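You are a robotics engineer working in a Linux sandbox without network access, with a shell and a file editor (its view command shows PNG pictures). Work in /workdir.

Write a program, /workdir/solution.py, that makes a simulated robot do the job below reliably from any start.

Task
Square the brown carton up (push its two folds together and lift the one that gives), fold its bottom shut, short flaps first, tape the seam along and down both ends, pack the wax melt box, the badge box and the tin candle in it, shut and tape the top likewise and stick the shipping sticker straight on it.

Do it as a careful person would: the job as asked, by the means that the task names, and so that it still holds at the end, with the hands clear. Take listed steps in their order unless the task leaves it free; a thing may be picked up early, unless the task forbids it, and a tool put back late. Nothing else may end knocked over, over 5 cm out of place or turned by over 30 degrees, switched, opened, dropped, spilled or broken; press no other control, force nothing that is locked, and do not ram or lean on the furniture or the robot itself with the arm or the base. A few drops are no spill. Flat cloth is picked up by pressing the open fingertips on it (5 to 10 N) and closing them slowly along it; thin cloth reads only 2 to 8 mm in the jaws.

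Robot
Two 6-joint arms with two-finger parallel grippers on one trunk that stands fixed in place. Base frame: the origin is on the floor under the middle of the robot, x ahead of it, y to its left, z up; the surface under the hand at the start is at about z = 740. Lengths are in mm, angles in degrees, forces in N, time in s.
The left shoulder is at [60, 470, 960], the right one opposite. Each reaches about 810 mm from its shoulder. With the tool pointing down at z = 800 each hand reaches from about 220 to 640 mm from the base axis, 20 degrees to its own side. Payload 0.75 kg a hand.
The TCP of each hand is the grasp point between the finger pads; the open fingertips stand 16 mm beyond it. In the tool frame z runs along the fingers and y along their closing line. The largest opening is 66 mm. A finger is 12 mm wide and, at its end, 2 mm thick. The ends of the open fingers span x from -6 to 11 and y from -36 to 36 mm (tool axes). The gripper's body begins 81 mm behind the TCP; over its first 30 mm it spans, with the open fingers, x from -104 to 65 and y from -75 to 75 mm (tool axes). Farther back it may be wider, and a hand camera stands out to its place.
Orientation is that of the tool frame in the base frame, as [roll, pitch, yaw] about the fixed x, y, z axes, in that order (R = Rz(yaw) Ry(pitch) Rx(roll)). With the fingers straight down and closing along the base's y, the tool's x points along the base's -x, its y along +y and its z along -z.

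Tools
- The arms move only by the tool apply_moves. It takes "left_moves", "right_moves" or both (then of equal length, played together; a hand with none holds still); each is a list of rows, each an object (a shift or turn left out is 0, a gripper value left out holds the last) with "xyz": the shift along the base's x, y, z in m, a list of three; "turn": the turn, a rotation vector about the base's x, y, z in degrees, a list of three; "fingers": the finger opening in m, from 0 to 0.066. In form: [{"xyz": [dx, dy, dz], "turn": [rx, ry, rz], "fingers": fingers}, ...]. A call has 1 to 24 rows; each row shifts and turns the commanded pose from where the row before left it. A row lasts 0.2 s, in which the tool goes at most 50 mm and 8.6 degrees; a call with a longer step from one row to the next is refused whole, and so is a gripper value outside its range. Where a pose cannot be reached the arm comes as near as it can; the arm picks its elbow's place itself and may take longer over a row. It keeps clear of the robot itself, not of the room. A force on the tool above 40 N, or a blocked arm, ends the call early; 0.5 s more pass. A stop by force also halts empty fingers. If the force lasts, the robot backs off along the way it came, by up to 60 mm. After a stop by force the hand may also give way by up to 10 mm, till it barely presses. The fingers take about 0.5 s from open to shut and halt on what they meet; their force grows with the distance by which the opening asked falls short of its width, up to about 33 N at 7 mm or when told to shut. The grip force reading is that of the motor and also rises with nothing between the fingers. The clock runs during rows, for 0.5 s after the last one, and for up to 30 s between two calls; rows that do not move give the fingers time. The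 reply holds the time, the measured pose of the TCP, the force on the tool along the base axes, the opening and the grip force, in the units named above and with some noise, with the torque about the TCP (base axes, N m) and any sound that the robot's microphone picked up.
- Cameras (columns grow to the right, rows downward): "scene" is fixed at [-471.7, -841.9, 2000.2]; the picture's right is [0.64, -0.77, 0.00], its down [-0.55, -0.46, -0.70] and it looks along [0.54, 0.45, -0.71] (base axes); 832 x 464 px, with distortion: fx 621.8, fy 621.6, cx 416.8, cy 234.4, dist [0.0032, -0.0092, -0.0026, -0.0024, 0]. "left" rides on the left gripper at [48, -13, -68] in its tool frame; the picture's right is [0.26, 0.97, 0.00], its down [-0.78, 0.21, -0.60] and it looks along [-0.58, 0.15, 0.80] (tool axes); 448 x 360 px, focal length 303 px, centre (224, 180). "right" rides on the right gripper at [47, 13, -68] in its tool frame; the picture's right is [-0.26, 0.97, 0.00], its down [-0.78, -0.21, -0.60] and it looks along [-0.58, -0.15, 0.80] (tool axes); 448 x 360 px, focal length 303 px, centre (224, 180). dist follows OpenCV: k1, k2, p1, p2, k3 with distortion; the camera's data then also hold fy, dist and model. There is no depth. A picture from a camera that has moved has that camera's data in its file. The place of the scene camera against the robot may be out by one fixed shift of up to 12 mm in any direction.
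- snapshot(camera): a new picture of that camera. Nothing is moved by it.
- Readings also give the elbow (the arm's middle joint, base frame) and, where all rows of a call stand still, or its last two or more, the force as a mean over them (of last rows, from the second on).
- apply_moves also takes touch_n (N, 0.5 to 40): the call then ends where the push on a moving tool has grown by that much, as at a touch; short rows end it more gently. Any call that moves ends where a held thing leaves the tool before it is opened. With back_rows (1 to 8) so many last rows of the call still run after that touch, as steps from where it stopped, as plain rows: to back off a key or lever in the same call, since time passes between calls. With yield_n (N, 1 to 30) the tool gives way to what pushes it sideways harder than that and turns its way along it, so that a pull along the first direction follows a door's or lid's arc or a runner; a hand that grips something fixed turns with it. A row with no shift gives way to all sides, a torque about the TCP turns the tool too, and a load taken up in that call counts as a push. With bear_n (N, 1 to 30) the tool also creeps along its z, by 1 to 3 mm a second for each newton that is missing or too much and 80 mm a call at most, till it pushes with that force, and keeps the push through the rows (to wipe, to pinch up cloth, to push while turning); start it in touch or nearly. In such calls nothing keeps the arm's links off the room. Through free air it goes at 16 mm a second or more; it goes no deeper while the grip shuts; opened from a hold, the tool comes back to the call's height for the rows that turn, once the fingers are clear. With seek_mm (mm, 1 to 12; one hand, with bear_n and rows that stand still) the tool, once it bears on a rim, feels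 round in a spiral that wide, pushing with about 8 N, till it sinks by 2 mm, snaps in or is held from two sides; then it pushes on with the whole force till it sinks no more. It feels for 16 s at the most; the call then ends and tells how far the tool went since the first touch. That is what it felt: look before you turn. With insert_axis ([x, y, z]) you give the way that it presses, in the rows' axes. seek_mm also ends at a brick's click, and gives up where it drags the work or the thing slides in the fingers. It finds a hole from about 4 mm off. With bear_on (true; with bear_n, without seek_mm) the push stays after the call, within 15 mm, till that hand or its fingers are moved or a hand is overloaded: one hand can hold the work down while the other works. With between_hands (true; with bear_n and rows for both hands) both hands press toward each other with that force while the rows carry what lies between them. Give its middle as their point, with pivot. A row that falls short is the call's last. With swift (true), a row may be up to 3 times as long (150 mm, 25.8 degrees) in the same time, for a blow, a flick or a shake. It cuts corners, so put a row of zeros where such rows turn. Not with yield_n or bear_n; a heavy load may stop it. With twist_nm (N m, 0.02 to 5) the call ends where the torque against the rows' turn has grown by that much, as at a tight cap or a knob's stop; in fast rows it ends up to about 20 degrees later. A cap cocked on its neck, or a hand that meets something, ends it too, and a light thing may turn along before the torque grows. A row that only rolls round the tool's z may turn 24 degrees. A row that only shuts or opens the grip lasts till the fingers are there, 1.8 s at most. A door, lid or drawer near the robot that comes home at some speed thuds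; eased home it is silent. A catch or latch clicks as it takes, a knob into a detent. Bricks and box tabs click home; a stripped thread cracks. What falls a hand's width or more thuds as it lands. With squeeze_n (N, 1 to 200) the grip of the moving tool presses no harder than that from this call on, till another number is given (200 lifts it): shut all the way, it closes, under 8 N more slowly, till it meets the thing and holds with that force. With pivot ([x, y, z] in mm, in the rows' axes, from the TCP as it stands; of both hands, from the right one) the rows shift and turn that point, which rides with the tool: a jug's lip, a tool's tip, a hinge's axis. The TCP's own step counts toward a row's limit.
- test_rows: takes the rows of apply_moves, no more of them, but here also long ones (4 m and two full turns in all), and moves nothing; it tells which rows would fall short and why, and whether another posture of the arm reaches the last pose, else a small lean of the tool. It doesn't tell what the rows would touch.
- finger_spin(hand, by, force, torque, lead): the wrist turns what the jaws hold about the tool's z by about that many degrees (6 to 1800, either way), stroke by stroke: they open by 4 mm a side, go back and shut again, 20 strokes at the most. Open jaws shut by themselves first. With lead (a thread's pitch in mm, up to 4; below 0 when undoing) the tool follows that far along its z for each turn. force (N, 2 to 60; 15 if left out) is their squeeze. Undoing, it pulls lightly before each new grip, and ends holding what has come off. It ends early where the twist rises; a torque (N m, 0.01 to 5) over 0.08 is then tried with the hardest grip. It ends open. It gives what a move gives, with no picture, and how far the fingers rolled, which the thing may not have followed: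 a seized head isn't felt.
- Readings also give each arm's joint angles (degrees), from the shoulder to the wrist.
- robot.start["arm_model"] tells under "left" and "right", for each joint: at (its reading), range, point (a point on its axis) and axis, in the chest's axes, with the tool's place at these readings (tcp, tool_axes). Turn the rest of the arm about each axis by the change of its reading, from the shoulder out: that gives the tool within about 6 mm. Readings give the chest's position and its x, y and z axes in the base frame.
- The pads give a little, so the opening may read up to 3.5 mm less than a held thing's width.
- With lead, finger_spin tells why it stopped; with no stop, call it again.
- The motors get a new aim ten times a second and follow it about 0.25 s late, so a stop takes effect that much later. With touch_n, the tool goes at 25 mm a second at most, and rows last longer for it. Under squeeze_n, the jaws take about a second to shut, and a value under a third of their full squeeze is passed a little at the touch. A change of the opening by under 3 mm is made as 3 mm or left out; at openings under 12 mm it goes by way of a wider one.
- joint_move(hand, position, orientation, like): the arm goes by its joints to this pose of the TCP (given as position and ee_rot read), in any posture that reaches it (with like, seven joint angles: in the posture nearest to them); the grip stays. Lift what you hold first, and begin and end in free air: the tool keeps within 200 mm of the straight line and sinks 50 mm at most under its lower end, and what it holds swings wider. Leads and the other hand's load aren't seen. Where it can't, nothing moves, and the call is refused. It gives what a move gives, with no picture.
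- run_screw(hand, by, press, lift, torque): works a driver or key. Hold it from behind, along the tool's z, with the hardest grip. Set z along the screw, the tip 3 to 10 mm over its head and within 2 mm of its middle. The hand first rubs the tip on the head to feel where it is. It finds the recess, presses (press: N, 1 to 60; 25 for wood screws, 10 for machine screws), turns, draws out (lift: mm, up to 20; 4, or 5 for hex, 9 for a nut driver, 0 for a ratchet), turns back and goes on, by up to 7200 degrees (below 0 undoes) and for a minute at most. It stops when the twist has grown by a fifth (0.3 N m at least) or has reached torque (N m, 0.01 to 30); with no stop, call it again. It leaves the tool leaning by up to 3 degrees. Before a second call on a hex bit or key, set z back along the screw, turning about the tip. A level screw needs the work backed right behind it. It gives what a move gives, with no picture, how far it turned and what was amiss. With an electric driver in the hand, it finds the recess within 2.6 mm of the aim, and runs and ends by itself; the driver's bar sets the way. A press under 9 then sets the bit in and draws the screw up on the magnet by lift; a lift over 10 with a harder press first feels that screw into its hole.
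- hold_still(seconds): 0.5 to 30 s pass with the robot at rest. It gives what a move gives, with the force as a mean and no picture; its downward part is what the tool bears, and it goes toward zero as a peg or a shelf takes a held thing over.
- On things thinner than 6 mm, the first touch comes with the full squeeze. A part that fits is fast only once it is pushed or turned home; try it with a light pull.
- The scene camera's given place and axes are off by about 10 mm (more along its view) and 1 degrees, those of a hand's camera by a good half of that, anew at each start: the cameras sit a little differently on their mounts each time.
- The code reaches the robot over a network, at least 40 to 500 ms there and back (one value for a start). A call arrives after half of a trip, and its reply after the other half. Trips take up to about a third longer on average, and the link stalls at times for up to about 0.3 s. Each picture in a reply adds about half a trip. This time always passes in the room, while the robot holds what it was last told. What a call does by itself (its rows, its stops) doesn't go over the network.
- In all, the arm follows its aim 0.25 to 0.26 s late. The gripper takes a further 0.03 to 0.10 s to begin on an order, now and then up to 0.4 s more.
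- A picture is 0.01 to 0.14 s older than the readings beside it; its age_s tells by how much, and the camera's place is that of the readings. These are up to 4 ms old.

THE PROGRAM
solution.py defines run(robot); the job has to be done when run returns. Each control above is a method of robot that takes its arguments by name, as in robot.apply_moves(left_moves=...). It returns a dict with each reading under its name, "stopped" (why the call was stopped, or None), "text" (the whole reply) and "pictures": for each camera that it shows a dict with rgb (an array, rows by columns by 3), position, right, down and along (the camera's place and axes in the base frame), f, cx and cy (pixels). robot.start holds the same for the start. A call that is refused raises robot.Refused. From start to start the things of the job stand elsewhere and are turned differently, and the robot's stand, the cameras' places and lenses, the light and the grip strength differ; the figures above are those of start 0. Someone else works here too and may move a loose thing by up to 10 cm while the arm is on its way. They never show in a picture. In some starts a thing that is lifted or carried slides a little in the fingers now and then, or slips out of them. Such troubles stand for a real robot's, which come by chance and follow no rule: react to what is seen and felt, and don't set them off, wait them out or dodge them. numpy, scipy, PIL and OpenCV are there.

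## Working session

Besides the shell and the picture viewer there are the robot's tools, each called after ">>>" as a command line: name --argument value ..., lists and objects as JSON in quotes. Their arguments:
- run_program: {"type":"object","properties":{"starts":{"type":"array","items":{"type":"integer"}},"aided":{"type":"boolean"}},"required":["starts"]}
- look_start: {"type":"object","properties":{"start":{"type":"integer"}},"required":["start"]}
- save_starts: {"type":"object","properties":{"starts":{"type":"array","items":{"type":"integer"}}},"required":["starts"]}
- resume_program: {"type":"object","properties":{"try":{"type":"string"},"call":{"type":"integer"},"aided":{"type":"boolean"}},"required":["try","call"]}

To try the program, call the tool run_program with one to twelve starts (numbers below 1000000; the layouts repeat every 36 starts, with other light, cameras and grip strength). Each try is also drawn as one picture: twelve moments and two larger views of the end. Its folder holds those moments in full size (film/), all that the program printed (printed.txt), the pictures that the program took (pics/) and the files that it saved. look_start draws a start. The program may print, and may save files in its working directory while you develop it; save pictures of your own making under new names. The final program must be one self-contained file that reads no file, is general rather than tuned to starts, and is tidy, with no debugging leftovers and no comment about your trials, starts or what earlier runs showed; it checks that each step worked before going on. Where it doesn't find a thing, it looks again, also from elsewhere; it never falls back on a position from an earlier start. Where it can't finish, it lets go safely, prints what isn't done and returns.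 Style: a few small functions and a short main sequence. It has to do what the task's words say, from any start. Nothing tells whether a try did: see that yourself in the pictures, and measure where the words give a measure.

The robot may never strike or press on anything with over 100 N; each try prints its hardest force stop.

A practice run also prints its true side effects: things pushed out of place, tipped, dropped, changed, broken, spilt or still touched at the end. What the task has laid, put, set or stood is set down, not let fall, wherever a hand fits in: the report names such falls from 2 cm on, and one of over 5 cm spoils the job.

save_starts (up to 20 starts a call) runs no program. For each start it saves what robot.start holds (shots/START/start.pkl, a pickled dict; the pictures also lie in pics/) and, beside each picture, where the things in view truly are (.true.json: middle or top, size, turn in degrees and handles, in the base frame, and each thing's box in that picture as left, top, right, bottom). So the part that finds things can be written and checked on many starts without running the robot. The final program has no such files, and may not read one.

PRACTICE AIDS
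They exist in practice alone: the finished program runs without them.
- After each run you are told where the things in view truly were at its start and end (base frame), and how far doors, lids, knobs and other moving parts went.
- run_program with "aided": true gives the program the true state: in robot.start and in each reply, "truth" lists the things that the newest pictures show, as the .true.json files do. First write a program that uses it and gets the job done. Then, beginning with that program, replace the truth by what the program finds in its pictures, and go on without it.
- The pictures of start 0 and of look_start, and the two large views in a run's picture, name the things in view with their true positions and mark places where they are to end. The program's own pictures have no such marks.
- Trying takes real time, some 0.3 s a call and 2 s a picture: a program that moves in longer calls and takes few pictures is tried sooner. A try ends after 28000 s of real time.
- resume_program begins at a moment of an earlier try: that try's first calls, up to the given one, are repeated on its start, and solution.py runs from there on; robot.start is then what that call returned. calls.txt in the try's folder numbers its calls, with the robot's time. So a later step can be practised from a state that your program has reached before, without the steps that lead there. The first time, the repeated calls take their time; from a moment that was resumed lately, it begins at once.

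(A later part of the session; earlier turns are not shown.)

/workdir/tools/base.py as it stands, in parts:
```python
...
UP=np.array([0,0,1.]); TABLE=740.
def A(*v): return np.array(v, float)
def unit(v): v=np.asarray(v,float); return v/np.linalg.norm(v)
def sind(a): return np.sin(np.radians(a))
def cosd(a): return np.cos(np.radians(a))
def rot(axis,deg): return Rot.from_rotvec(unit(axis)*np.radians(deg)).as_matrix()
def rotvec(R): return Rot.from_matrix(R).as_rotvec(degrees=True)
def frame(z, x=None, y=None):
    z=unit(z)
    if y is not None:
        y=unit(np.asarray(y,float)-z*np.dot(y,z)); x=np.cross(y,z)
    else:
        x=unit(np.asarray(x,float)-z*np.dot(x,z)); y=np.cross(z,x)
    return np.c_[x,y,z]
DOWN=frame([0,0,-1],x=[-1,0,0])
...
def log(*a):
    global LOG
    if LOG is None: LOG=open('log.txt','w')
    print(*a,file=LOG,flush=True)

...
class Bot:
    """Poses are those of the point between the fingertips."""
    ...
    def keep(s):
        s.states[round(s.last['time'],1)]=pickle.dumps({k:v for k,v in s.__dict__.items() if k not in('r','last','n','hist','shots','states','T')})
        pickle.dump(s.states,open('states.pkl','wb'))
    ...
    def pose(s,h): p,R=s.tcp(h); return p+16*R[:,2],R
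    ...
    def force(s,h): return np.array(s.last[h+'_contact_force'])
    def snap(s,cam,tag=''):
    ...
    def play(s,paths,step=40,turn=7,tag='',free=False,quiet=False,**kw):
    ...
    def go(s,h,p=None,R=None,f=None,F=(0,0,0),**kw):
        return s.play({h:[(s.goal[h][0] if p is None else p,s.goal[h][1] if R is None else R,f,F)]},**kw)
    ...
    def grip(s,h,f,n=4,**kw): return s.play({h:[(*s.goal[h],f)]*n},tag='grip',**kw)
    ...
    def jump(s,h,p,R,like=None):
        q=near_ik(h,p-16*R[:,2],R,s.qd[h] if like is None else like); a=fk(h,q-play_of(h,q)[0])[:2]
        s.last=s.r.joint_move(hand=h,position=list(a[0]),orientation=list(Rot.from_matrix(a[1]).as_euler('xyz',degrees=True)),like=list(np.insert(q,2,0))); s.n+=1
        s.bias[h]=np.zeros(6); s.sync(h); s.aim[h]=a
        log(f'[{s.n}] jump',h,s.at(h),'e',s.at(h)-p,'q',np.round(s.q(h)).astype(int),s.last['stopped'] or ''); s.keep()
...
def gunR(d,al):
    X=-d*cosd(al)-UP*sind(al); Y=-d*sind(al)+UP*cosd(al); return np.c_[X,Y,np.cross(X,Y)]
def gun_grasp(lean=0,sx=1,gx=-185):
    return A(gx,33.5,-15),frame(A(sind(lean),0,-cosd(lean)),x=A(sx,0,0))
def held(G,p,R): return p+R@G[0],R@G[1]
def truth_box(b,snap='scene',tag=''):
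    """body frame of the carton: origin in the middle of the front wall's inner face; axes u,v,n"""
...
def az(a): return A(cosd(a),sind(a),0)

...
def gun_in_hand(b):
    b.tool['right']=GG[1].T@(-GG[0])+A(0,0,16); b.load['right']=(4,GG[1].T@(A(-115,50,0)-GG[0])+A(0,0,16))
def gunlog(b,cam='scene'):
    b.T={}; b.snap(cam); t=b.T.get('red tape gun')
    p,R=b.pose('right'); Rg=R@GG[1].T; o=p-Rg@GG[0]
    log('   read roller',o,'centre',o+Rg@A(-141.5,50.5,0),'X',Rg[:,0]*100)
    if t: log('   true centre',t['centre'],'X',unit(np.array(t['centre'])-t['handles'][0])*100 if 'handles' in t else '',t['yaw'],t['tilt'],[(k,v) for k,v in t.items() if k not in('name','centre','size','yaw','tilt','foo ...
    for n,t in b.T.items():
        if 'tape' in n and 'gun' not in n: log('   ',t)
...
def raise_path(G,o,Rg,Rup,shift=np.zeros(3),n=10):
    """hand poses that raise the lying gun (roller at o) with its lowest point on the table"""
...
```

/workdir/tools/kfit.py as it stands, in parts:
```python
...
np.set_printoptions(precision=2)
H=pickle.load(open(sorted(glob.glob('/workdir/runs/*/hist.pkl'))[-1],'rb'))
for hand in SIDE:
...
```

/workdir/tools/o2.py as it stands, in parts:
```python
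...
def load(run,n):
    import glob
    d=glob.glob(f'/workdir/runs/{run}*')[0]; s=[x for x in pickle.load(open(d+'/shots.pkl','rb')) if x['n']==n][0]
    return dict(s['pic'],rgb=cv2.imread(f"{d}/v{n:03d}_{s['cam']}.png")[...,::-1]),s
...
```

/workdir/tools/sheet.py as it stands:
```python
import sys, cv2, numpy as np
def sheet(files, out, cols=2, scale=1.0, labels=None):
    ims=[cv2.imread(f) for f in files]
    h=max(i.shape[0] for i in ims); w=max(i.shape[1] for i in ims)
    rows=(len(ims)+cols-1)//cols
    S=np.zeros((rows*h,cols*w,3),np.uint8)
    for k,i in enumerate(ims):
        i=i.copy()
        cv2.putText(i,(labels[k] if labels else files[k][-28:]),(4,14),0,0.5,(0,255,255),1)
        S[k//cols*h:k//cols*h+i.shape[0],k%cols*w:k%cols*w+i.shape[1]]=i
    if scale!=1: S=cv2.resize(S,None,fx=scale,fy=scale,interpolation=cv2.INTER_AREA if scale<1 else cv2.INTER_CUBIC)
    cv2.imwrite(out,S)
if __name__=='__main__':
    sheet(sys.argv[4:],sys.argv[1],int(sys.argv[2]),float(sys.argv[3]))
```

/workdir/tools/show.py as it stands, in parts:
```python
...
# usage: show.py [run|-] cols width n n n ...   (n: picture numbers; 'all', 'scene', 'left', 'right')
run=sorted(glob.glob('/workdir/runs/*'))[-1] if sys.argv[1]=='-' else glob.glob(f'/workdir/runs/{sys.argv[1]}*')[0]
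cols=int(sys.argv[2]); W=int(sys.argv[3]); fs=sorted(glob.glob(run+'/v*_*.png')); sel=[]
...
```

```bash
cd /workdir; tools/lg | cut -c1-200 | grep -v "read roller" | head -50; python3 tools/show.py - 3 440 all
```

```text
[1] r [422.6 -42.9 1110.9] e [-1.2 -1.8 -2.9] F [4 2 -1] op 21.6 q [31 14 99 102 56 44]
 roller [65.9 5.8 5.4] [-0.07, 0.08, 0.06]
[2] r [405.2 -41.3 1107.2] e [-2.6 -1.2 0.8] F [3 2 2] op 21.6 q [33 12 103 105 55 36]
 heard: snap, rip
 roller [65.7 7.5 5.6] [-0.02, -0.03, 0.07]
 [3] snap left bbf=90 fbf=90 ftf=-2 lbf=90 rtf=-0 rw=90 ([384.0, -142.0, 866.0], -4.0, 90)
 true centre [442.0, -59.0, 1080.0] X [56.7 -9.4 -81.9] -11.0 87 []
[4] r [389. -41.8 1105.7] e [1.2 -3. -0.7] F [4 2 2] op 21.6 q [34 9 107 107 54 32]
 roller [54.9 5.6 5.7] [0.08, -0.35, 0.09]
 [5] snap left bbf=90 fbf=90 ftf=-2 lbf=90 rtf=-0 rw=90 ([384.0, -142.0, 866.0], -4.0, 90)
 true centre [427.0, -60.0, 1080.0] X [59.7 -10.5 -79.6] -11.0 87 []
[6] l [345.9 -49.3 924.6] e [5.9 8.1 -15.6] F [7 -5 8] op 65.5 q [69 29 81 -31 43 54]
 [7] snap scene bbf=90 fbf=90 ftf=-4 lbf=90 ltf=0 rbf=90 rtf=-0 rw=90 ([376.0, -125.0, 866.0], -4.0, 91)
 box o [376.2 -123.4 866.4] c [381.5 -48.6 865.4] u az -3.8 uz 0.00 vz -1.00 th 89.8
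41.3321880941242 [45.1 21.8 91.1 55.5 44.2 97.6]
[8] l [326.2 9.7 942.6] e [-6.7 11.8 -37.9] F [1 -2 0] op 65.5 q [68 17 94 -30 43 52]
[9] l [381.4 -4.9 946.1] e [-1.3 2.5 -14.4] F [0 0 1] op 65.5 q [42 25 93 68 45 80]
 [10] snap left bbf=89 bw=90 fbf=90 lbf=90 ltf=0 lw=90 rbf=90 rtf=-0 rw=90 ([363.0, -116.0, 866.0], -8.0, 90)
[11] l [390.6 -4. 920.1] e [7.9 3.4 -2.4] F [0 1 15] op 65.5 q [42 27 92 63 41 86]
 [12] snap left bbf=90 bw=90 fbf=90 ftf=0 lbf=90 ltf=0 rbf=90 rtf=-0 rw=90 ([363.0, -117.0, 866.0], -8.0, 90)
[13] r [311.9 -34.5 1095.9] e [-0.2 -0.6 0.7] F [3 2 0] op 21.6 q [43 1 120 118 49 13]
 roller [4.1 9.9 6.4] [0.13, -0.22, 0.15]
[14] r [242.5 -29.2 1087.2] e [0.5 0.2 2.8] F [2 3 -1] op 21.6 q [54 -5 130 133 45 -6]
 roller [-47.9 13.4 7.3] [0.15, -0.26, 0.05]
 [15] snap left bbf=90 bw=90 fbf=90 ftf=1 lbf=90 ltf=0 rbf=90 rtf=-0 rw=90 ([363.0, -117.0, 866.0], -8.0, 90)
 true centre [288.0, -46.0, 1070.0] X [77.8 -9.5 -62.1] -8.0 89 []
[16] r [176.7 -24.9 1078.1] e [0.7 0.2 5. ] F [1 3 -1] op 21.6 q [67 -9 137 152 42 -27]
 heard: snap
 roller [-98.8 14.6 8.7] [0.14, -0.38, 0.08]
 [17] snap left bbf=90 bw=90 fbf=90 ftf=1 lbf=90 ltf=0 rbf=90 rtf=-0 rw=90 ([363.0, -117.0, 866.0], -8.0, 90)
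 true centre [225.0, -42.0, 1064.0] X [83.4 -11.6 -53.9] -8.0 89 []
 [18] snap scene bbf=90 bw=90 fbf=90 lbf=90 ltf=0 lw=90 rbf=90 rtf=-0 rw=90 ([363.0, -117.0, 866.0], -8.0, 90)
 box o [362.8 -115.4 866.2] c [373.4 -41.1 865.9] u az -7.9 uz -0.00 vz -1.00 th 89.8
```

View /workdir/view/a.png

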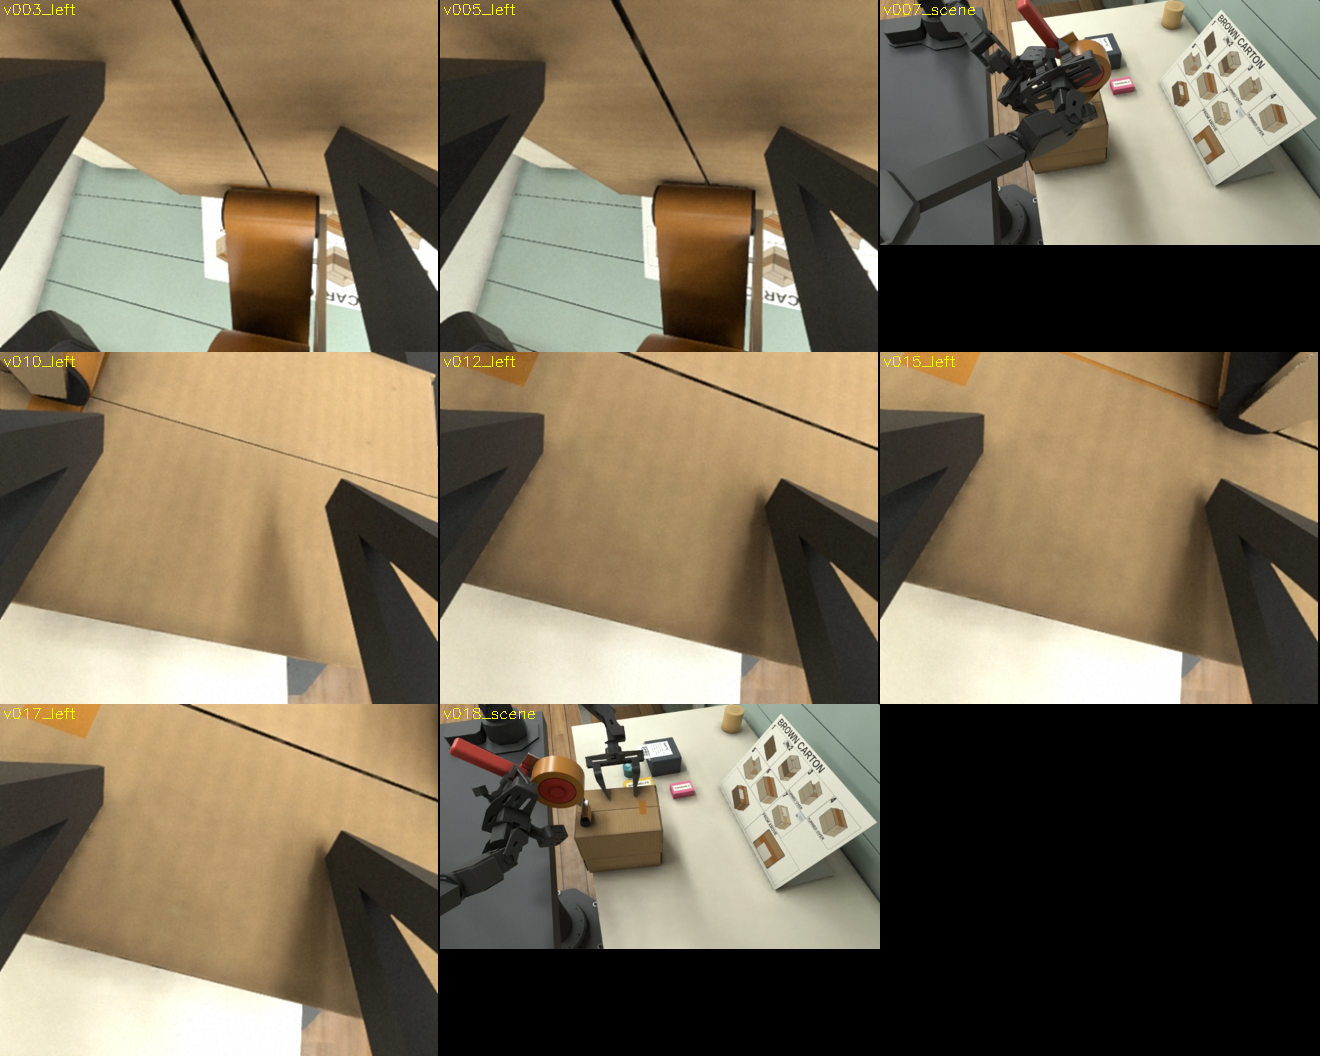

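```bash
cd /workdir; python3 - <<'E'
import cv2,numpy as np
r='runs/052_start33/'
a=cv2.imread(r+'v018_scene.png')[60:330,130:490]; a=cv2.resize(a,None,fx=2.2,fy=2.2,interpolation=cv2.INTER_CUBIC)
b=cv2.imread(r+'v015_left.png')[:135]; b=cv2.resize(b,(792,238),interpolation=cv2.INTER_CUBIC)
c=cv2.imread(r+'v010_left.png')[:135]; c=cv2.resize(c,(792,238),interpolation=cv2.INTER_CUBIC)
cv2.imwrite('view/a.png',np.vstack([a,b,c]))
import pickle
S=pickle.load(open(r+'shots.pkl','rb'))
print([t['name'] for t in S[-1]['truth']])
print([t for t in S[-1]['truth'] if 'gun' in t['name'] or t['name']=='brown carton'])
E
cat runs/052_start33/printed.txt | head; ls runs/052_start33
```

```text
['brown carton', 'wax melt box', 'brown carton inside', 'badge box', 'tin candle', 'shipping sticker', 'brown carton back bottom flap', 'brown carton back wall', 'red tape gun', 'brown carton right bottom flap', 'brown carton front bottom flap', 'brown carton left bottom flap', 'brown carton right wall', 'brown carton left wall', 'brown carton right top flap', 'brown carton left top flap']
[{'name': 'brown carton', 'centre': [363.0, -117.0, 866.0], 'size': [210.0, 101.0, 4.0], 'yaw': -8.0, 'tilt': 90, 'foot_top_z': [816.0, 917.0]}, {'name': 'red tape gun', 'centre': [225.0, -42.0, 1064.0], 'size': [307.0, 125.0, 58.0], 'yaw': -8.0, 'tilt': 89, 'foot_top_z': [913.0, 1215.0], 'handles': [[146.0, -31.0, 1115.0]]}]
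calls.txt
film
film.png
log.txt
pics
printed.txt
shots.pkl
solution.py
states.pkl
v003_left.png
v005_left.png
v007_scene.png
v010_left.png
v012_left.png
v015_left.png
v017_left.png
v018_scene.png
```

View /workdir/view/a.png

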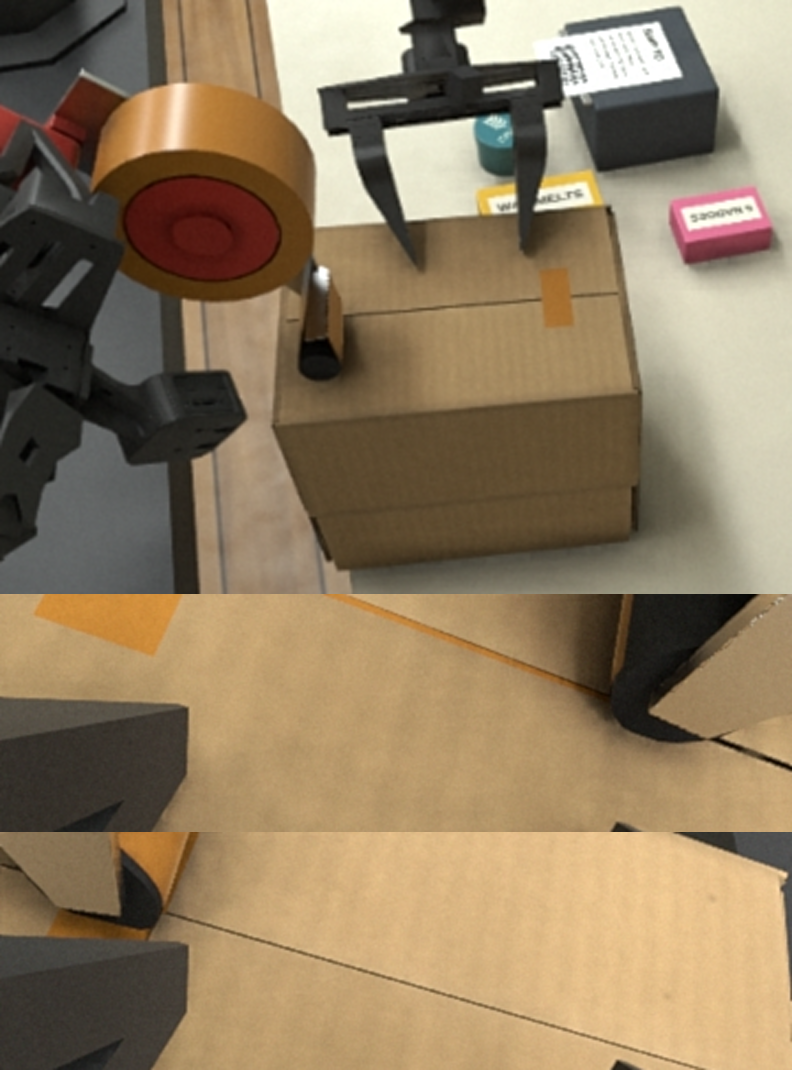

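```bash
cd /workdir; cat > tools/e38.py <<'E'
GG=gun_grasp(3,-1,-185); GG=(GG[0]+A(0,0,-4),GG[1])
def run(robot):
    b=Bot(robot)
    u=az(-7.9); w=np.cross(UP,u); c=A(373.4,-41.1,920.5)
    d=-u; W=[-25]; G=lambda a,z,al,F=(0,0,0):(*held(GG,c+a*u+z*UP+W[0]*w,gunR(d,al)),None,F)
    def mv(*P,tag='',step=5,**kw):
        b.play({'right':list(P)},step=step,turn=3,quiet=True,**kw); p,R=b.pose('right'); o=p-R@GG[1].T@GG[0]-c; log(b.n,tag,'roller',A(o@u,o@w,o[2]),'F',b.force('right'),'Mz %.2f'%(R[:,2]@b.last['right_ft_torque']))
    mv(G(-98,35,42),step=10); W[0]=-35; mv(G(90,35,45),step=20,free=True); mv(G(90,20,45),free=True)
    for z in (14,10,6,2,-2,-6,-10,-14): mv(G(90,z,45),tag=f'z{z}')
    gunlog(b)
    for a,z in ((75,-14),(60,-12),(45,-10),(30,-8),(15,-6),(0,-4),(-15,-2),(-30,0),(-45,2),(-60,4),(-75,6)): mv(G(a,z,45),tag=f'a{a} z{z}')
    gunlog(b)
    mv(G(-75,40,45),step=10); mv(G(-95,70,45),step=10); gunlog(b)
E
tools/mk e38 052
```

```text
call 290 time 356.3 state of 356.2
```

>>> resume_program --try "052_start33" --call 290 --aided true

```text
start 33: the program ran to its end; ended at 386 s after 27 calls; force stops 0; side effects: order carton back bottom is still touched; order gun is still touched; picture: runs/053_start33/film.png
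truly, at the start (base frame, mm): brown carton middle [469.0, -5.0, 742.0], turned -90.0 degrees; wax melt box middle [469.0, 180.0, 756.0], turned 0.0 degrees; brown carton inside top [424.0, -5.0, 818.0], turned -90.0 degrees; badge box middle [612.0, 133.0, 754.0], turned 179.0 degrees; tin candle middle [457.0, 272.0, 758.0], turned 40.0 degrees; shipping sticker middle [554.0, 290.0, 815.0], turned -90.0 degrees; brown carton front bottom flap middle [380.0, -5.0, 742.0], turned to 0.0 degrees (shut 90.0, open 0.0); brown carton back bottom flap middle [380.0, -155.0, 751.0], turned to 0.0 degrees (shut 90.0, open 0.0); brown carton left bottom flap middle [384.0, 25.0, 748.0], turned to 0.0 degrees (shut 90.0, open 0.0); label feeder middle [580.0, 290.0, 777.0], turned -90.0 degrees; brown carton right bottom flap middle [384.0, -185.0, 744.0], turned to -0.0 degrees (shut 90.0, open 0.0); brown carton left wall middle [469.0, 25.0, 748.0], turned to 2.0 degrees (shut 90.0, open 0.0); brown carton back wall middle [469.0, -155.0, 751.0], turned to 178.0 degrees (shut 90.0, open 0.0); brown carton right wall middle [469.0, -185.0, 744.0], turned to 2.0 degrees (shut 90.0, open 0.0); brown carton left top flap middle [554.0, 25.0, 748.0], turned to 0.0 degrees (shut 90.0, open 0.0); brown carton front top flap middle [558.0, -5.0, 742.0], turned to 0.0 degrees (shut 90.0, open 0.0)
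truly, at the end (base frame, mm): brown carton middle [282.0, -81.0, 866.0], turned -24.0 degrees; wax melt box middle [469.0, 180.0, 756.0], turned 0.0 degrees; badge box middle [612.0, 133.0, 754.0], turned 179.0 degrees; tin candle middle [457.0, 272.0, 758.0], turned 40.0 degrees; shipping sticker middle [554.0, 290.0, 815.0], turned -90.0 degrees; brown carton right bottom flap middle [379.0, -38.0, 913.0], turned to 90.0 degrees (shut 90.0, open 0.0); brown carton back bottom flap middle [334.0, 22.0, 916.0], turned to 90.3 degrees (shut 90.0, open 0.0); red tape gun middle [208.0, -58.0, 1125.0], turned -27.0 degrees; brown carton back wall middle [349.0, 57.0, 866.0], turned to 92.6 degrees (shut 90.0, open 0.0); brown carton right wall middle [413.0, -55.0, 866.0], turned to 87.4 degrees (shut 90.0, open 0.0); brown carton front bottom flap middle [294.0, -52.0, 940.0], turned to 53.3 degrees (shut 90.0, open 0.0); brown carton right top flap middle [413.0, -56.0, 781.0], turned to -0.0 degrees (shut 90.0, open 0.0); brown carton front top flap middle [282.0, -81.0, 778.0], turned to 1.1 degrees (shut 90.0, open 0.0); label feeder middle [580.0, 290.0, 777.0], turned -90.0 degrees
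truly, parts that move: brown carton front bottom flap turns from 90 (shut) to 0 (open) degrees: 0 at the start, 0 to 90.3 on the way, 53.3 at the end; brown carton back bottom flap turns from 90 (shut) to 0 (open) degrees: 0 at the start, 0 to 90.3 on the way, 90.3 at the end; brown carton left bottom flap turns from 90 (shut) to 0 (open) degrees: 0 at the start, 0 to 90 on the way, 90 at the end; brown carton right bottom flap turns from 90 (shut) to 0 (open) degrees: -0 at the start, -0 to 90 on the way, 90 at the end; brown carton left wall turns from 90 (shut) to 0 (open) degrees: 2 at the start, 2 to 89.8 on the way, 87.4 at the end; brown carton back wall turns from 90 (shut) to 0 (open) degrees: 178 at the start, 90.2 to 178 on the way, 92.6 at the end; brown carton right wall turns from 90 (shut) to 0 (open) degrees: 2 at the start, 2 to 89.8 on the way, 87.4 at the end; brown carton left top flap turns from 90 (shut) to 0 (open) degrees: 0 at the start, 0 to 0 on the way, 0 at the end
```

```bash
cd /workdir; tools/lg | cut -c1-200 | grep -v "read roller" | head -50; cat > tools/crop.py <<'E'
import sys,glob,cv2,numpy as np
# crop.py run x0 y0 x1 y1 k nums...
run=sorted(glob.glob('/workdir/runs/*'))[-1] if sys.argv[1]=='-' else glob.glob(f'/workdir/runs/{sys.argv[1]}*')[0]
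x0,y0,x1,y1=map(int,sys.argv[2:6]); k=float(sys.argv[6]); fs=sorted(glob.glob(run+'/v*_scene.png'))
if len(sys.argv)>7: fs=[glob.glob(run+'/v%03d_*'%int(n))[0] for n in sys.argv[7:]]
ims=[cv2.putText(cv2.resize(cv2.imread(f)[y0:y1,x0:x1],None,fx=k,fy=k,interpolation=cv2.INTER_CUBIC),f.split('/')[-1][:4],(3,14),0,.5,(0,255,255),1) for f in fs]
n=max(1,1400//ims[0].shape[1]); n=min(n,len(ims))
while len(ims)%n: ims.append(ims[0]*0)
cv2.imwrite('/workdir/view/a.png',np.vstack([np.hstack(ims[i:i+n]) for i in range(0,len(ims),n)]))
E
python3 tools/crop.py - 220 130 450 330 1.9
```

```text
 heard: rip
1 roller [-102.6 -16.6 39.9] F [0.9 0.6 -5.4] Mz 0.20
2 roller [88.5 -32. 36.5] F [-2.3 -0.9 -3.6] Mz 0.21
3 roller [94.1 -32.5 27.6] F [0.7 -0.2 -1.3] Mz 0.03
4 z14 roller [94. -32.8 19.1] F [0.6 1. 0.4] Mz -0.04
5 z10 roller [93.8 -32.3 15.3] F [0.2 -0.1 -0.1] Mz -0.06
6 z6 roller [93.9 -32.2 12. ] F [-1.8 0.1 0.6] Mz -0.12
7 z2 roller [94. -31.9 9.2] F [1. -0.5 0.6] Mz -0.13
8 z-2 roller [94.7 -30.9 7.3] F [0.5 0.3 2.3] Mz -0.24
9 z-6 roller [96.8 -29.1 7.3] F [-0.6 -0.4 4.1] Mz -0.38
10 z-10 roller [99. -27.4 7.4] F [-0.2 -0.3 5.8] Mz -0.55
11 z-14 roller [101.4 -26.5 5.7] F [0.9 -0.1 4.1] Mz -0.71
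 [12] snap scene bbf=90 fbf=90 ftf=1 lbf=90 lw=90 rbf=90 rtf=-0 rw=90 ([363.0, -117.0, 866.0], -8.0, 90)
 true centre [401.0, -73.0, 1061.0] X [84.5 -16.9 -50.7] -12.0 89 []
13 a75 z-14 roller [102. -42.6 -2.5] F [8.5 1.2 -2.9] Mz -0.69
14 a60 z-12 roller [91.6 -46.2 -0.3] F [9.1 1. -4. ] Mz -0.78
15 a45 z-10 roller [75.9 -44.9 -0.1] F [9.8 -0.6 -3.5] Mz -0.78
16 a30 z-8 roller [50.9 -40.1 0.1] F [6.7 -0.5 -4.5] Mz -0.53
17 a15 z-6 roller [36.2 -39.5 2.7] F [5.4 0.1 -3.9] Mz -0.53
18 a0 z-4 roller [22.1 -39.4 5.3] F [7.7 0.3 -2.4] Mz -0.59
19 a-15 z-2 roller [-13.8 -29.6 6.6] F [2.9 2.3 -1. ] Mz -0.20
20 a-30 z0 roller [-29.6 -29.8 7. ] F [1.9 2.7 -1.5] Mz -0.10
21 a-45 z2 roller [-45.6 -26.8 9.2] F [3.3 2.9 -1.5] Mz -0.16
22 a-60 z4 roller [-60.3 -27.2 12.8] F [1.4 2.2 -2.3] Mz -0.22
23 a-75 z6 roller [-78.6 -27.3 12.7] F [-0.1 0.8 -1.2] Mz -0.07
 [24] snap scene bbf=90 bw=93 fbf=62 ftf=1 rbf=90 rtf=-0 rw=87 ([281.0, -81.0, 866.0], -24.0, 90)
 true centre [229.0, -57.0, 1071.0] X [76.3 -31.4 -56.5] -25.0 82 []
25 roller [-83.3 -30.7 35.2] F [0. 1.5 -7.3] Mz 0.27
26 roller [-102.9 -34.9 64.7] F [1.3 0.3 -6.6] Mz 0.28
 [27] snap scene bbf=90 bw=93 fbf=53 ftf=1 rbf=90 rtf=-0 rw=87 ([282.0, -81.0, 866.0], -24.0, 90)
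 true centre [208.0, -58.0, 1125.0] X [73.3 -32.5 -59.7] -27.0 80 []
```

View /workdir/view/a.png

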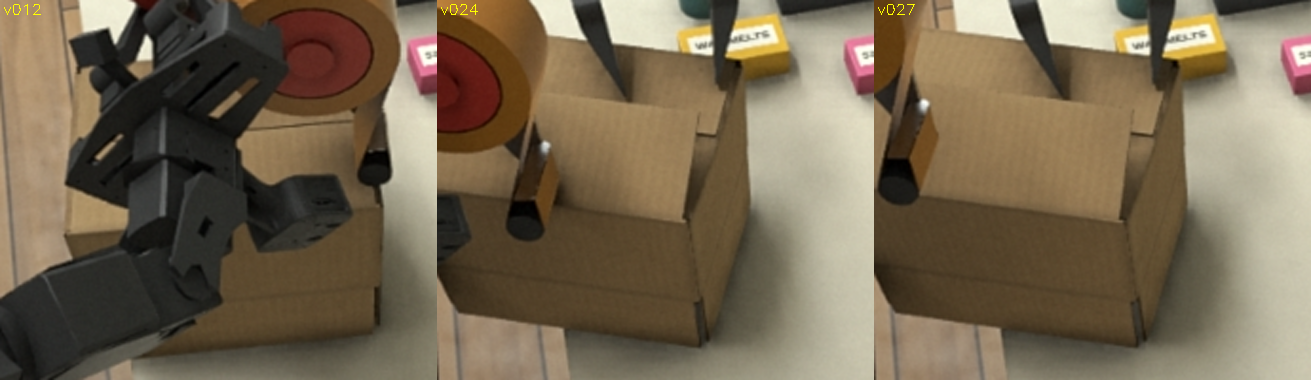

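```bash
cd /workdir
cat >> tools/base.py <<'E'
def true_gun(t,Rg):
    from scipy.optimize import least_squares
    hv=np.array(t['handles'][0])-t['centre']
    def f(x):
        R=Rot.from_rotvec(x,degrees=True).as_matrix()@Rg
        return np.r_[R@A(-89,-17,0)-hv,np.degrees(np.arccos(R[2,2]))-t['tilt'],x*.1]
    R=Rot.from_rotvec(least_squares(f,np.zeros(3)).x,degrees=True).as_matrix()@Rg
    return t['centre']+R@A(141.5,-50.5,0),R
def see_gun(b,cams=('left','scene','right')):
    for cam in cams:
        b.T={}; b.snap(cam); t=b.T.get('red tape gun')
        if t: return true_gun(t,b.pose('right')[1]@GG[1].T)
E
cat > tools/e39.py <<'E'
GG=gun_grasp(0,-1,-185); GG=(GG[0]+A(0,0,-4),GG[1])
def run(robot):
    global GG
    b=Bot(robot); B=truth_box(b)
    u=unit(B['R'][:,0]*A(1,1,0)); w=np.cross(UP,u); c=B['c']*A(1,1,0)+920.5*UP
    Rg=rot(UP,7); o=A(456,-646,769)+Rg@A(141.5,-50.5,0); p,R=held(GG,o,Rg)
    b.go('right',A(400,-400,1040),DOWN,50); b.jump('right',p+200*UP,R)
    b.go('right',p+60*UP,R,50,free=True)
    b.go('right',p+30*UP,R,50,free=True); b.go('right',p,R,50,step=15,free=True)
    b.grip('right',0,6); gun_in_hand(b)
    P=raise_path(GG,o,Rg,gunR(-az(-55),80),shift=A(40,120,0))
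    b.play({'right':P[1:]},step=20,turn=5,tag='raise')
    b.go('right',*held(GG,c+150*u-170*w-20*UP,gunR(-az(-25),90)),free=True,tag='upright')
    la=rot(UP,150)@u; RL=frame(-la*sind(40)-UP*cosd(40),x=la)
    b.go('left',c-40*u+130*UP,RL,66,free=True)
    b.go('left',c-40*u+60*UP,RL,66,free=True)
    b.go('left',c-40*u+3*UP,F=-8*UP,step=8)
    b.go('left',F=-16*UP); B=truth_box(b)
    u=unit(B['R'][:,0]*A(1,1,0)); w=np.cross(UP,u); c=B['c']*A(1,1,0)+920.5*UP
    G=lambda a,z,al,F=(0,0,0):(*held(GG,c+a*u+z*UP,gunR(-u,al)),None,F)
    b.play({'right':[G(150,-20,88)]},free=True); b.play({'right':[G(150,-55,88)]},free=True);  b.play({'right':[G(140,-50,88)]},free=True,step=5)
    for i in range(2):
        o,Rg=see_gun(b); p,R=b.pose('right'); GG=(Rg.T@(p-o),Rg.T@R); log('GG',GG[0],rotvec(GG[1]@gun_grasp(0,-1)[1].T),'roller',A((o-c)@u,(o-c)@w,(o-c)[2]))
        b.play({'right':[G(135-i*4,-50,88)]},free=True,step=5)
    b.GG=GG; b.box=u,w,c; b.keep()
E
tools/mk e39
```

```text
(no output)
```

>>> resume_program --try "045_start33" --call 228 --aided true

```text
start 33: the program crashed; ended at 315 s after 20 calls; force stops 0; side effects: order carton back bottom is still touched; order carton front bottom is still touched; picture: runs/054_start33/film.png
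truly, at the start (base frame, mm): brown carton middle [469.0, -5.0, 742.0], turned -90.0 degrees; wax melt box middle [469.0, 180.0, 756.0], turned 0.0 degrees; brown carton inside top [424.0, -5.0, 818.0], turned -90.0 degrees; badge box middle [612.0, 133.0, 754.0], turned 179.0 degrees; tin candle middle [457.0, 272.0, 758.0], turned 40.0 degrees; shipping sticker middle [554.0, 290.0, 815.0], turned -90.0 degrees; brown carton front bottom flap middle [380.0, -5.0, 742.0], turned to 0.0 degrees (shut 90.0, open 0.0); brown carton back bottom flap middle [380.0, -155.0, 751.0], turned to 0.0 degrees (shut 90.0, open 0.0); brown carton left bottom flap middle [384.0, 25.0, 748.0], turned to 0.0 degrees (shut 90.0, open 0.0); label feeder middle [580.0, 290.0, 777.0], turned -90.0 degrees; brown carton right bottom flap middle [384.0, -185.0, 744.0], turned to -0.0 degrees (shut 90.0, open 0.0); brown carton left wall middle [469.0, 25.0, 748.0], turned to 2.0 degrees (shut 90.0, open 0.0); brown carton back wall middle [469.0, -155.0, 751.0], turned to 178.0 degrees (shut 90.0, open 0.0); brown carton right wall middle [469.0, -185.0, 744.0], turned to 2.0 degrees (shut 90.0, open 0.0); brown carton left top flap middle [554.0, 25.0, 748.0], turned to 0.0 degrees (shut 90.0, open 0.0); brown carton front top flap middle [558.0, -5.0, 742.0], turned to 0.0 degrees (shut 90.0, open 0.0)
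truly, at the end (base frame, mm): brown carton middle [384.0, -142.0, 866.0], turned -4.0 degrees; wax melt box middle [469.0, 180.0, 756.0], turned 0.0 degrees; brown carton inside top [389.0, -65.0, 911.0], turned -4.0 degrees; badge box middle [612.0, 133.0, 754.0], turned 179.0 degrees; tin candle middle [457.0, 272.0, 758.0], turned 40.0 degrees; shipping sticker middle [554.0, 290.0, 815.0], turned -90.0 degrees; brown carton left bottom flap middle [321.0, -61.0, 913.0], turned to 90.0 degrees (shut 90.0, open 0.0); brown carton back bottom flap middle [392.0, -26.0, 917.0], turned to 90.3 degrees (shut 90.0, open 0.0); brown carton front bottom flap middle [387.0, -104.0, 917.0], turned to 90.3 degrees (shut 90.0, open 0.0); brown carton left wall middle [282.0, -58.0, 866.0], turned to 89.9 degrees (shut 90.0, open 0.0); brown carton back wall middle [394.0, 12.0, 866.0], turned to 90.1 degrees (shut 90.0, open 0.0); brown carton right bottom flap middle [458.0, -69.0, 913.0], turned to 90.0 degrees (shut 90.0, open 0.0); brown carton right wall middle [496.0, -72.0, 866.0], turned to 89.9 degrees (shut 90.0, open 0.0); brown carton front top flap middle [384.0, -143.0, 778.0], turned to -1.2 degrees (shut 90.0, open 0.0); leaflet middle [848.0, -80.0, 873.0], turned -90.0 degrees
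truly, parts that move: brown carton front bottom flap turns from 90 (shut) to 0 (open) degrees: 0 at the start, 0 to 90.3 on the way, 90.3 at the end; brown carton back bottom flap turns from 90 (shut) to 0 (open) degrees: 0 at the start, 0 to 90.3 on the way, 90.3 at the end; brown carton left bottom flap turns from 90 (shut) to 0 (open) degrees: 0 at the start, 0 to 90 on the way, 90 at the end; brown carton right bottom flap turns from 90 (shut) to 0 (open) degrees: -0 at the start, -0 to 90 on the way, 90 at the end; brown carton left wall turns from 90 (shut) to 0 (open) degrees: 2 at the start, 2 to 89.9 on the way, 89.9 at the end; brown carton back wall turns from 90 (shut) to 0 (open) degrees: 178 at the start, 90.1 to 178 on the way, 90.1 at the end; brown carton right wall turns from 90 (shut) to 0 (open) degrees: 2 at the start, 2 to 89.9 on the way, 89.9 at the end; brown carton left top flap turns from 90 (shut) to 0 (open) degrees: 0 at the start, 0 to 0 on the way, 0 at the end
Traceback (most recent call last):
  File "solution.py", line 281, in run
    o,Rg=see_gun(b); p,R=b.pose('right'); GG=(Rg.T@(p-o),Rg.T@R); log('GG',GG[0],rotvec(GG[1]@gun_grasp(0,-1)[1].T),'roller',A((o-c)@u,(o-c)@w,(o-c)[2]))
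    ^^^^
TypeError: cannot unpack non-iterable NoneType object
```

```bash
cd /workdir; tools/lg | cut -c1-200 | tail -14
cat > tools/e40.py <<'E'
def run(robot):
    global GG
    b=Bot(robot); GG=b.GG; u,w,c=b.box
    G=lambda a,z,al,F=(0,0,0):(*held(GG,c+a*u+z*UP,gunR(-u,al)),None,F)
    loc=lambda o:A((o-c)@u,(o-c)@w,(o-c)[2])
    def mv(*P,tag='',step=5,see=True,**kw):
        b.play({'right':list(P)},step=step,turn=3,quiet=True,**kw); p,R=b.pose('right'); o=p-R@GG[1].T@GG[0]
        t=see_gun(b) if see else None
        log(b.n,tag,'read',loc(o),'true',loc(t[0]) if t else '','F',b.force('right'),'Mz %.2f'%(R[:,2]@b.last['right_ft_torque']))
    nY=lambda al:-gunR(-u,al)[:,1]
    mv(G(120.5,-50,88,3*nY(88)),see=0); mv(G(120.5,-50,88,5*nY(88)))
    for a,z,al in ((120.5,-35,88),(120.5,-20,86),(120.5,-10,74),(120.5,0,62),(117,8.5,52),(108.5,12,45),(95,12,45)): mv(G(a,z,al,5*nY(al)),tag=f'{a} {z} {al}')
    mv(G(85,8,45,-8*UP)); mv(G(75,8,45,-10*UP)); truth_box(b)
E
tools/mk e40 054
```

```text
 stopped in row 10 (right hand): the held thing left the tool; the commanded pose is now the measured one
[9] upright r [565.7 -245.2 1092.5] e [-0.3 0.4 7. ] F [3 0 -1] op 0.0 q [4 18 100 106 65 58]
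[10] l [348.1 -68. 1048.2] e [-0.9 -1.4 -2.3] F [2 -5 1] op 66.0 q [70 28 60 -26 61 42]
[11] l [348.2 -67.4 978.4] e [-0.9 -0.7 -2.1] F [1 0 0] op 66.0 q [69 29 71 -30 50 49]
[12] l [347.5 -69.3 926.1] e [-1.5 -2.6 2.6] F [1 -1 11] op 65.1 q [69 31 77 -33 42 55]
[13] l [347.6 -68. 925.2] e [-1.4 -1.4 1.7] F [1 0 20] op 65.1 q [69 31 77 -33 43 54]
 [14] snap scene bbf=90 btf=5 bw=90 fbf=90 ftf=-1 lbf=90 ltf=0 lw=90 rbf=90 rw=90 ([384.0, -142.0, 866.0], -4.0, 90)
 box o [384. -140.1 866.3] c [389. -65.3 866.3] u az -3.7 uz -0.00 vz -1.00 th 89.9
[15] r [563.9 -57.1 1086. ] e [-3. 0.7 -0.6] F [-5 -1 -1] op 0.0 q [22 39 64 97 65 73]
[16] r [566.9 -56.2 1053.9] e [0.1 1.6 2.4] F [0 1 2] op 0.0 q [22 42 65 98 66 69]
[17] r [561.1 -59.4 1057.7] e [4.3 -2.3 1.1] F [6 2 -1] op 0.0 q [22 40 69 99 65 67]
 [18] snap left bbf=90 btf=5 bw=90 fbf=90 ftf=-1 lbf=90 ltf=0 lw=90 rbf=90 rw=90 ([384.0, -142.0, 866.0], -4.0, 90)
 [19] snap scene bbf=90 btf=5 bw=90 fbf=90 ftf=-1 lbf=90 lw=90 rbf=90 rw=90 ([384.0, -142.0, 866.0], -4.0, 90)
 [20] snap right bbf=90 bw=90 fbf=90 ftf=-1 lbf=90 lw=90 rbf=90 rw=90 ([384.0, -142.0, 866.0], -4.0, 90)
call 248 time 315.2 state of 315.0
```

```bash
cd /workdir; tools/lg | cut -c1-200 | head -12; python3 tools/show.py - 4 340 film
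```

```text
 [1] snap scene bbf=52 btf=2 bw=90 fbf=51 ftf=-0 lbf=87 ltf=0 lw=90 rbf=87 rw=90 ([384.0, -146.0, 866.0], -4.0, 90)
 box o [384. -144.1 866.3] c [389. -69.3 866.3] u az -3.7 uz -0.00 vz -1.00 th 89.9
[2] r [401.8 -400. 1047.7] e [1.8 -0. 7.7] F [3 0 0] op 49.7 q [11 -2 92 1 90 11]
[3] jump right [416. -668.4 956.8] e [1.1 -0.2 6.8] q [-29 10 94 0 75 -36] 
[4] r [415.6 -669.4 809. ] e [0.7 -1.2 -1. ] F [1 1 2] op 49.7 q [-29 23 106 0 51 -36]
[5] r [415.6 -669.3 781.7] e [0.7 -1.1 1.7] F [0 0 2] op 49.7 q [-29 26 107 0 47 -37]
[6] r [414.2 -668.9 749.7] e [-0.7 -0.7 -0.3] F [1 1 -1] op 49.7 q [-29 31 107 0 43 -37]
[7] grip r [414. -669.6 749.1] e [-0.9 -1.4 -0.9] F [1 -1 4] op 22.1 q [-29 31 107 0 43 -36]
[8] raise r [426.6 -638.8 799.2] e [-28.3 -90.6 -173.1] F [0 -1 0] op 0.0 q [-35 33 94 21 70 -28]
 stopped in row 10 (right hand): the held thing left the tool; the commanded pose is now the measured one
[9] upright r [565.7 -245.2 1092.5] e [-0.3 0.4 7. ] F [3 0 -1] op 0.0 q [4 18 100 106 65 58]
[10] l [348.1 -68. 1048.2] e [-0.9 -1.4 -2.3] F [2 -5 1] op 66.0 q [70 28 60 -26 61 42]
```

View /workdir/view/a.png

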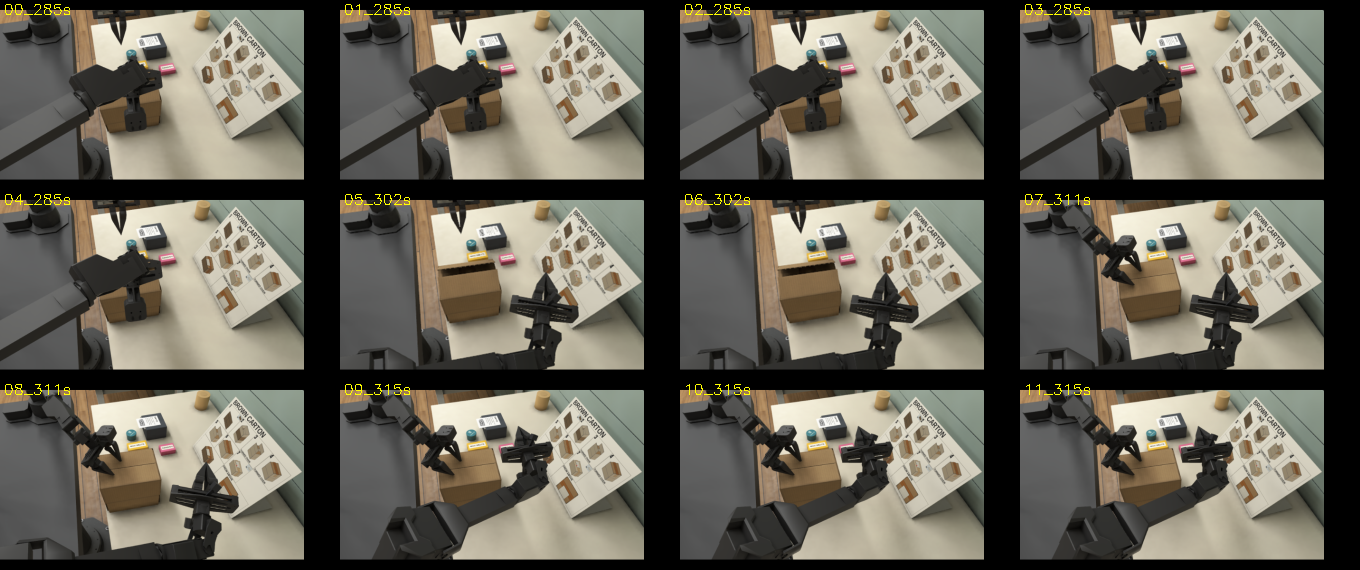

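```bash
cd /workdir; sed -i "s/    b.play({'right':P\[1:\]},step=20,turn=5,tag='raise')/    b.play({'right':P[1:4]},step=20,turn=5,tag='raise'); gunlog(b,'right')\n    if b.play({'right':P[4:]},step=20,turn=5,tag='raise') or b.last['right_opening']<10: gunlog(b,'right'); return/" tools/e39.py; tools/mk e39
```

```text
(no output)
```

>>> resume_program --try "045_start33" --call 228 --aided true

```text
start 33: the program crashed; ended at 320 s after 22 calls; force stops 0; side effects: order carton back bottom is still touched; order carton front bottom is still touched; picture: runs/055_start33/film.png
truly, at the start (base frame, mm): brown carton middle [469.0, -5.0, 742.0], turned -90.0 degrees; wax melt box middle [469.0, 180.0, 756.0], turned 0.0 degrees; brown carton inside top [424.0, -5.0, 818.0], turned -90.0 degrees; badge box middle [612.0, 133.0, 754.0], turned 179.0 degrees; tin candle middle [457.0, 272.0, 758.0], turned 40.0 degrees; shipping sticker middle [554.0, 290.0, 815.0], turned -90.0 degrees; brown carton front bottom flap middle [380.0, -5.0, 742.0], turned to 0.0 degrees (shut 90.0, open 0.0); brown carton back bottom flap middle [380.0, -155.0, 751.0], turned to 0.0 degrees (shut 90.0, open 0.0); brown carton left bottom flap middle [384.0, 25.0, 748.0], turned to 0.0 degrees (shut 90.0, open 0.0); label feeder middle [580.0, 290.0, 777.0], turned -90.0 degrees; brown carton right bottom flap middle [384.0, -185.0, 744.0], turned to -0.0 degrees (shut 90.0, open 0.0); brown carton left wall middle [469.0, 25.0, 748.0], turned to 2.0 degrees (shut 90.0, open 0.0); brown carton back wall middle [469.0, -155.0, 751.0], turned to 178.0 degrees (shut 90.0, open 0.0); brown carton right wall middle [469.0, -185.0, 744.0], turned to 2.0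 degrees (shut 90.0, open 0.0); brown carton left top flap middle [554.0, 25.0, 748.0], turned to 0.0 degrees (shut 90.0, open 0.0); brown carton front top flap middle [558.0, -5.0, 742.0], turned to 0.0 degrees (shut 90.0, open 0.0)
truly, at the end (base frame, mm): brown carton middle [384.0, -141.0, 866.0], turned -4.0 degrees; wax melt box middle [469.0, 180.0, 756.0], turned 0.0 degrees; brown carton inside top [389.0, -65.0, 911.0], turned -4.0 degrees; badge box middle [612.0, 133.0, 754.0], turned 179.0 degrees; tin candle middle [457.0, 272.0, 758.0], turned 40.0 degrees; shipping sticker middle [554.0, 290.0, 815.0], turned -90.0 degrees; brown carton left bottom flap middle [321.0, -60.0, 913.0], turned to 90.0 degrees (shut 90.0, open 0.0); brown carton back bottom flap middle [392.0, -26.0, 917.0], turned to 90.3 degrees (shut 90.0, open 0.0); brown carton front bottom flap middle [387.0, -103.0, 917.0], turned to 90.1 degrees (shut 90.0, open 0.0); brown carton left wall middle [282.0, -58.0, 866.0], turned to 89.9 degrees (shut 90.0, open 0.0); brown carton back wall middle [394.0, 12.0, 866.0], turned to 90.1 degrees (shut 90.0, open 0.0); brown carton right bottom flap middle [458.0, -69.0, 913.0], turned to 90.0 degrees (shut 90.0, open 0.0); brown carton right wall middle [496.0, -71.0, 866.0], turned to 89.9 degrees (shut 90.0, open 0.0); brown carton front top flap middle [384.0, -142.0, 778.0], turned to -1.1 degrees (shut 90.0, open 0.0); leaflet middle [848.0, -80.0, 873.0], turned -90.0 degrees; red tape gun middle [555.0, -434.0, 767.0], turned 174.0 degrees
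truly, parts that move: brown carton front bottom flap turns from 90 (shut) to 0 (open) degrees: 0 at the start, 0 to 90.1 on the way, 90.1 at the end; brown carton back bottom flap turns from 90 (shut) to 0 (open) degrees: 0 at the start, 0 to 90.3 on the way, 90.3 at the end; brown carton left bottom flap turns from 90 (shut) to 0 (open) degrees: 0 at the start, 0 to 90 on the way, 90 at the end; brown carton right bottom flap turns from 90 (shut) to 0 (open) degrees: -0 at the start, -0 to 90 on the way, 90 at the end; brown carton left wall turns from 90 (shut) to 0 (open) degrees: 2 at the start, 2 to 89.9 on the way, 89.9 at the end; brown carton back wall turns from 90 (shut) to 0 (open) degrees: 178 at the start, 90.1 to 178 on the way, 90.1 at the end; brown carton right wall turns from 90 (shut) to 0 (open) degrees: 2 at the start, 2 to 89.9 on the way, 89.9 at the end; brown carton left top flap turns from 90 (shut) to 0 (open) degrees: 0 at the start, 0 to 0 on the way, 0 at the end
Traceback (most recent call last):
  File "solution.py", line 283, in run
    b.play({'right':[G(135-i*4,-50,88)]},free=True,step=5)
    ~~~~~~^^^^^^^^^^^^^^^^^^^^^^^^^^^^^^^^^^^^^^^^^^^^^^^^
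  File "solution.py", line 111, in play
    aim={h:s.command(h,between(s.goal[h],to[h],k/n),s.push[h]+(F[h]-s.push[h])*k/n) for h in paths}
           ~~~~~~~~~^^^^^^^^^^^^^^^^^^^^^^^^^^^^^^^^^^^^^^^^^^^^^^^^^^^^^^^^^^^^^^^
  File "solution.py", line 97, in command
    q=near_ik(h,pose[0]-16*pose[1][:,2],pose[1],s.qd[h]); d=q-s.anchor[h]; m=np.abs(d)>.1
  File "solution.py", line 60, in near_ik
    if not S: raise ValueError(f'out of reach {h} {p}')
              ^^^^^^^^^^^^^^^^^^^^^^^^^^^^^^^^^^^^^^^^^
ValueError: out of reach right [ 656.3    1.  1037.4]
```

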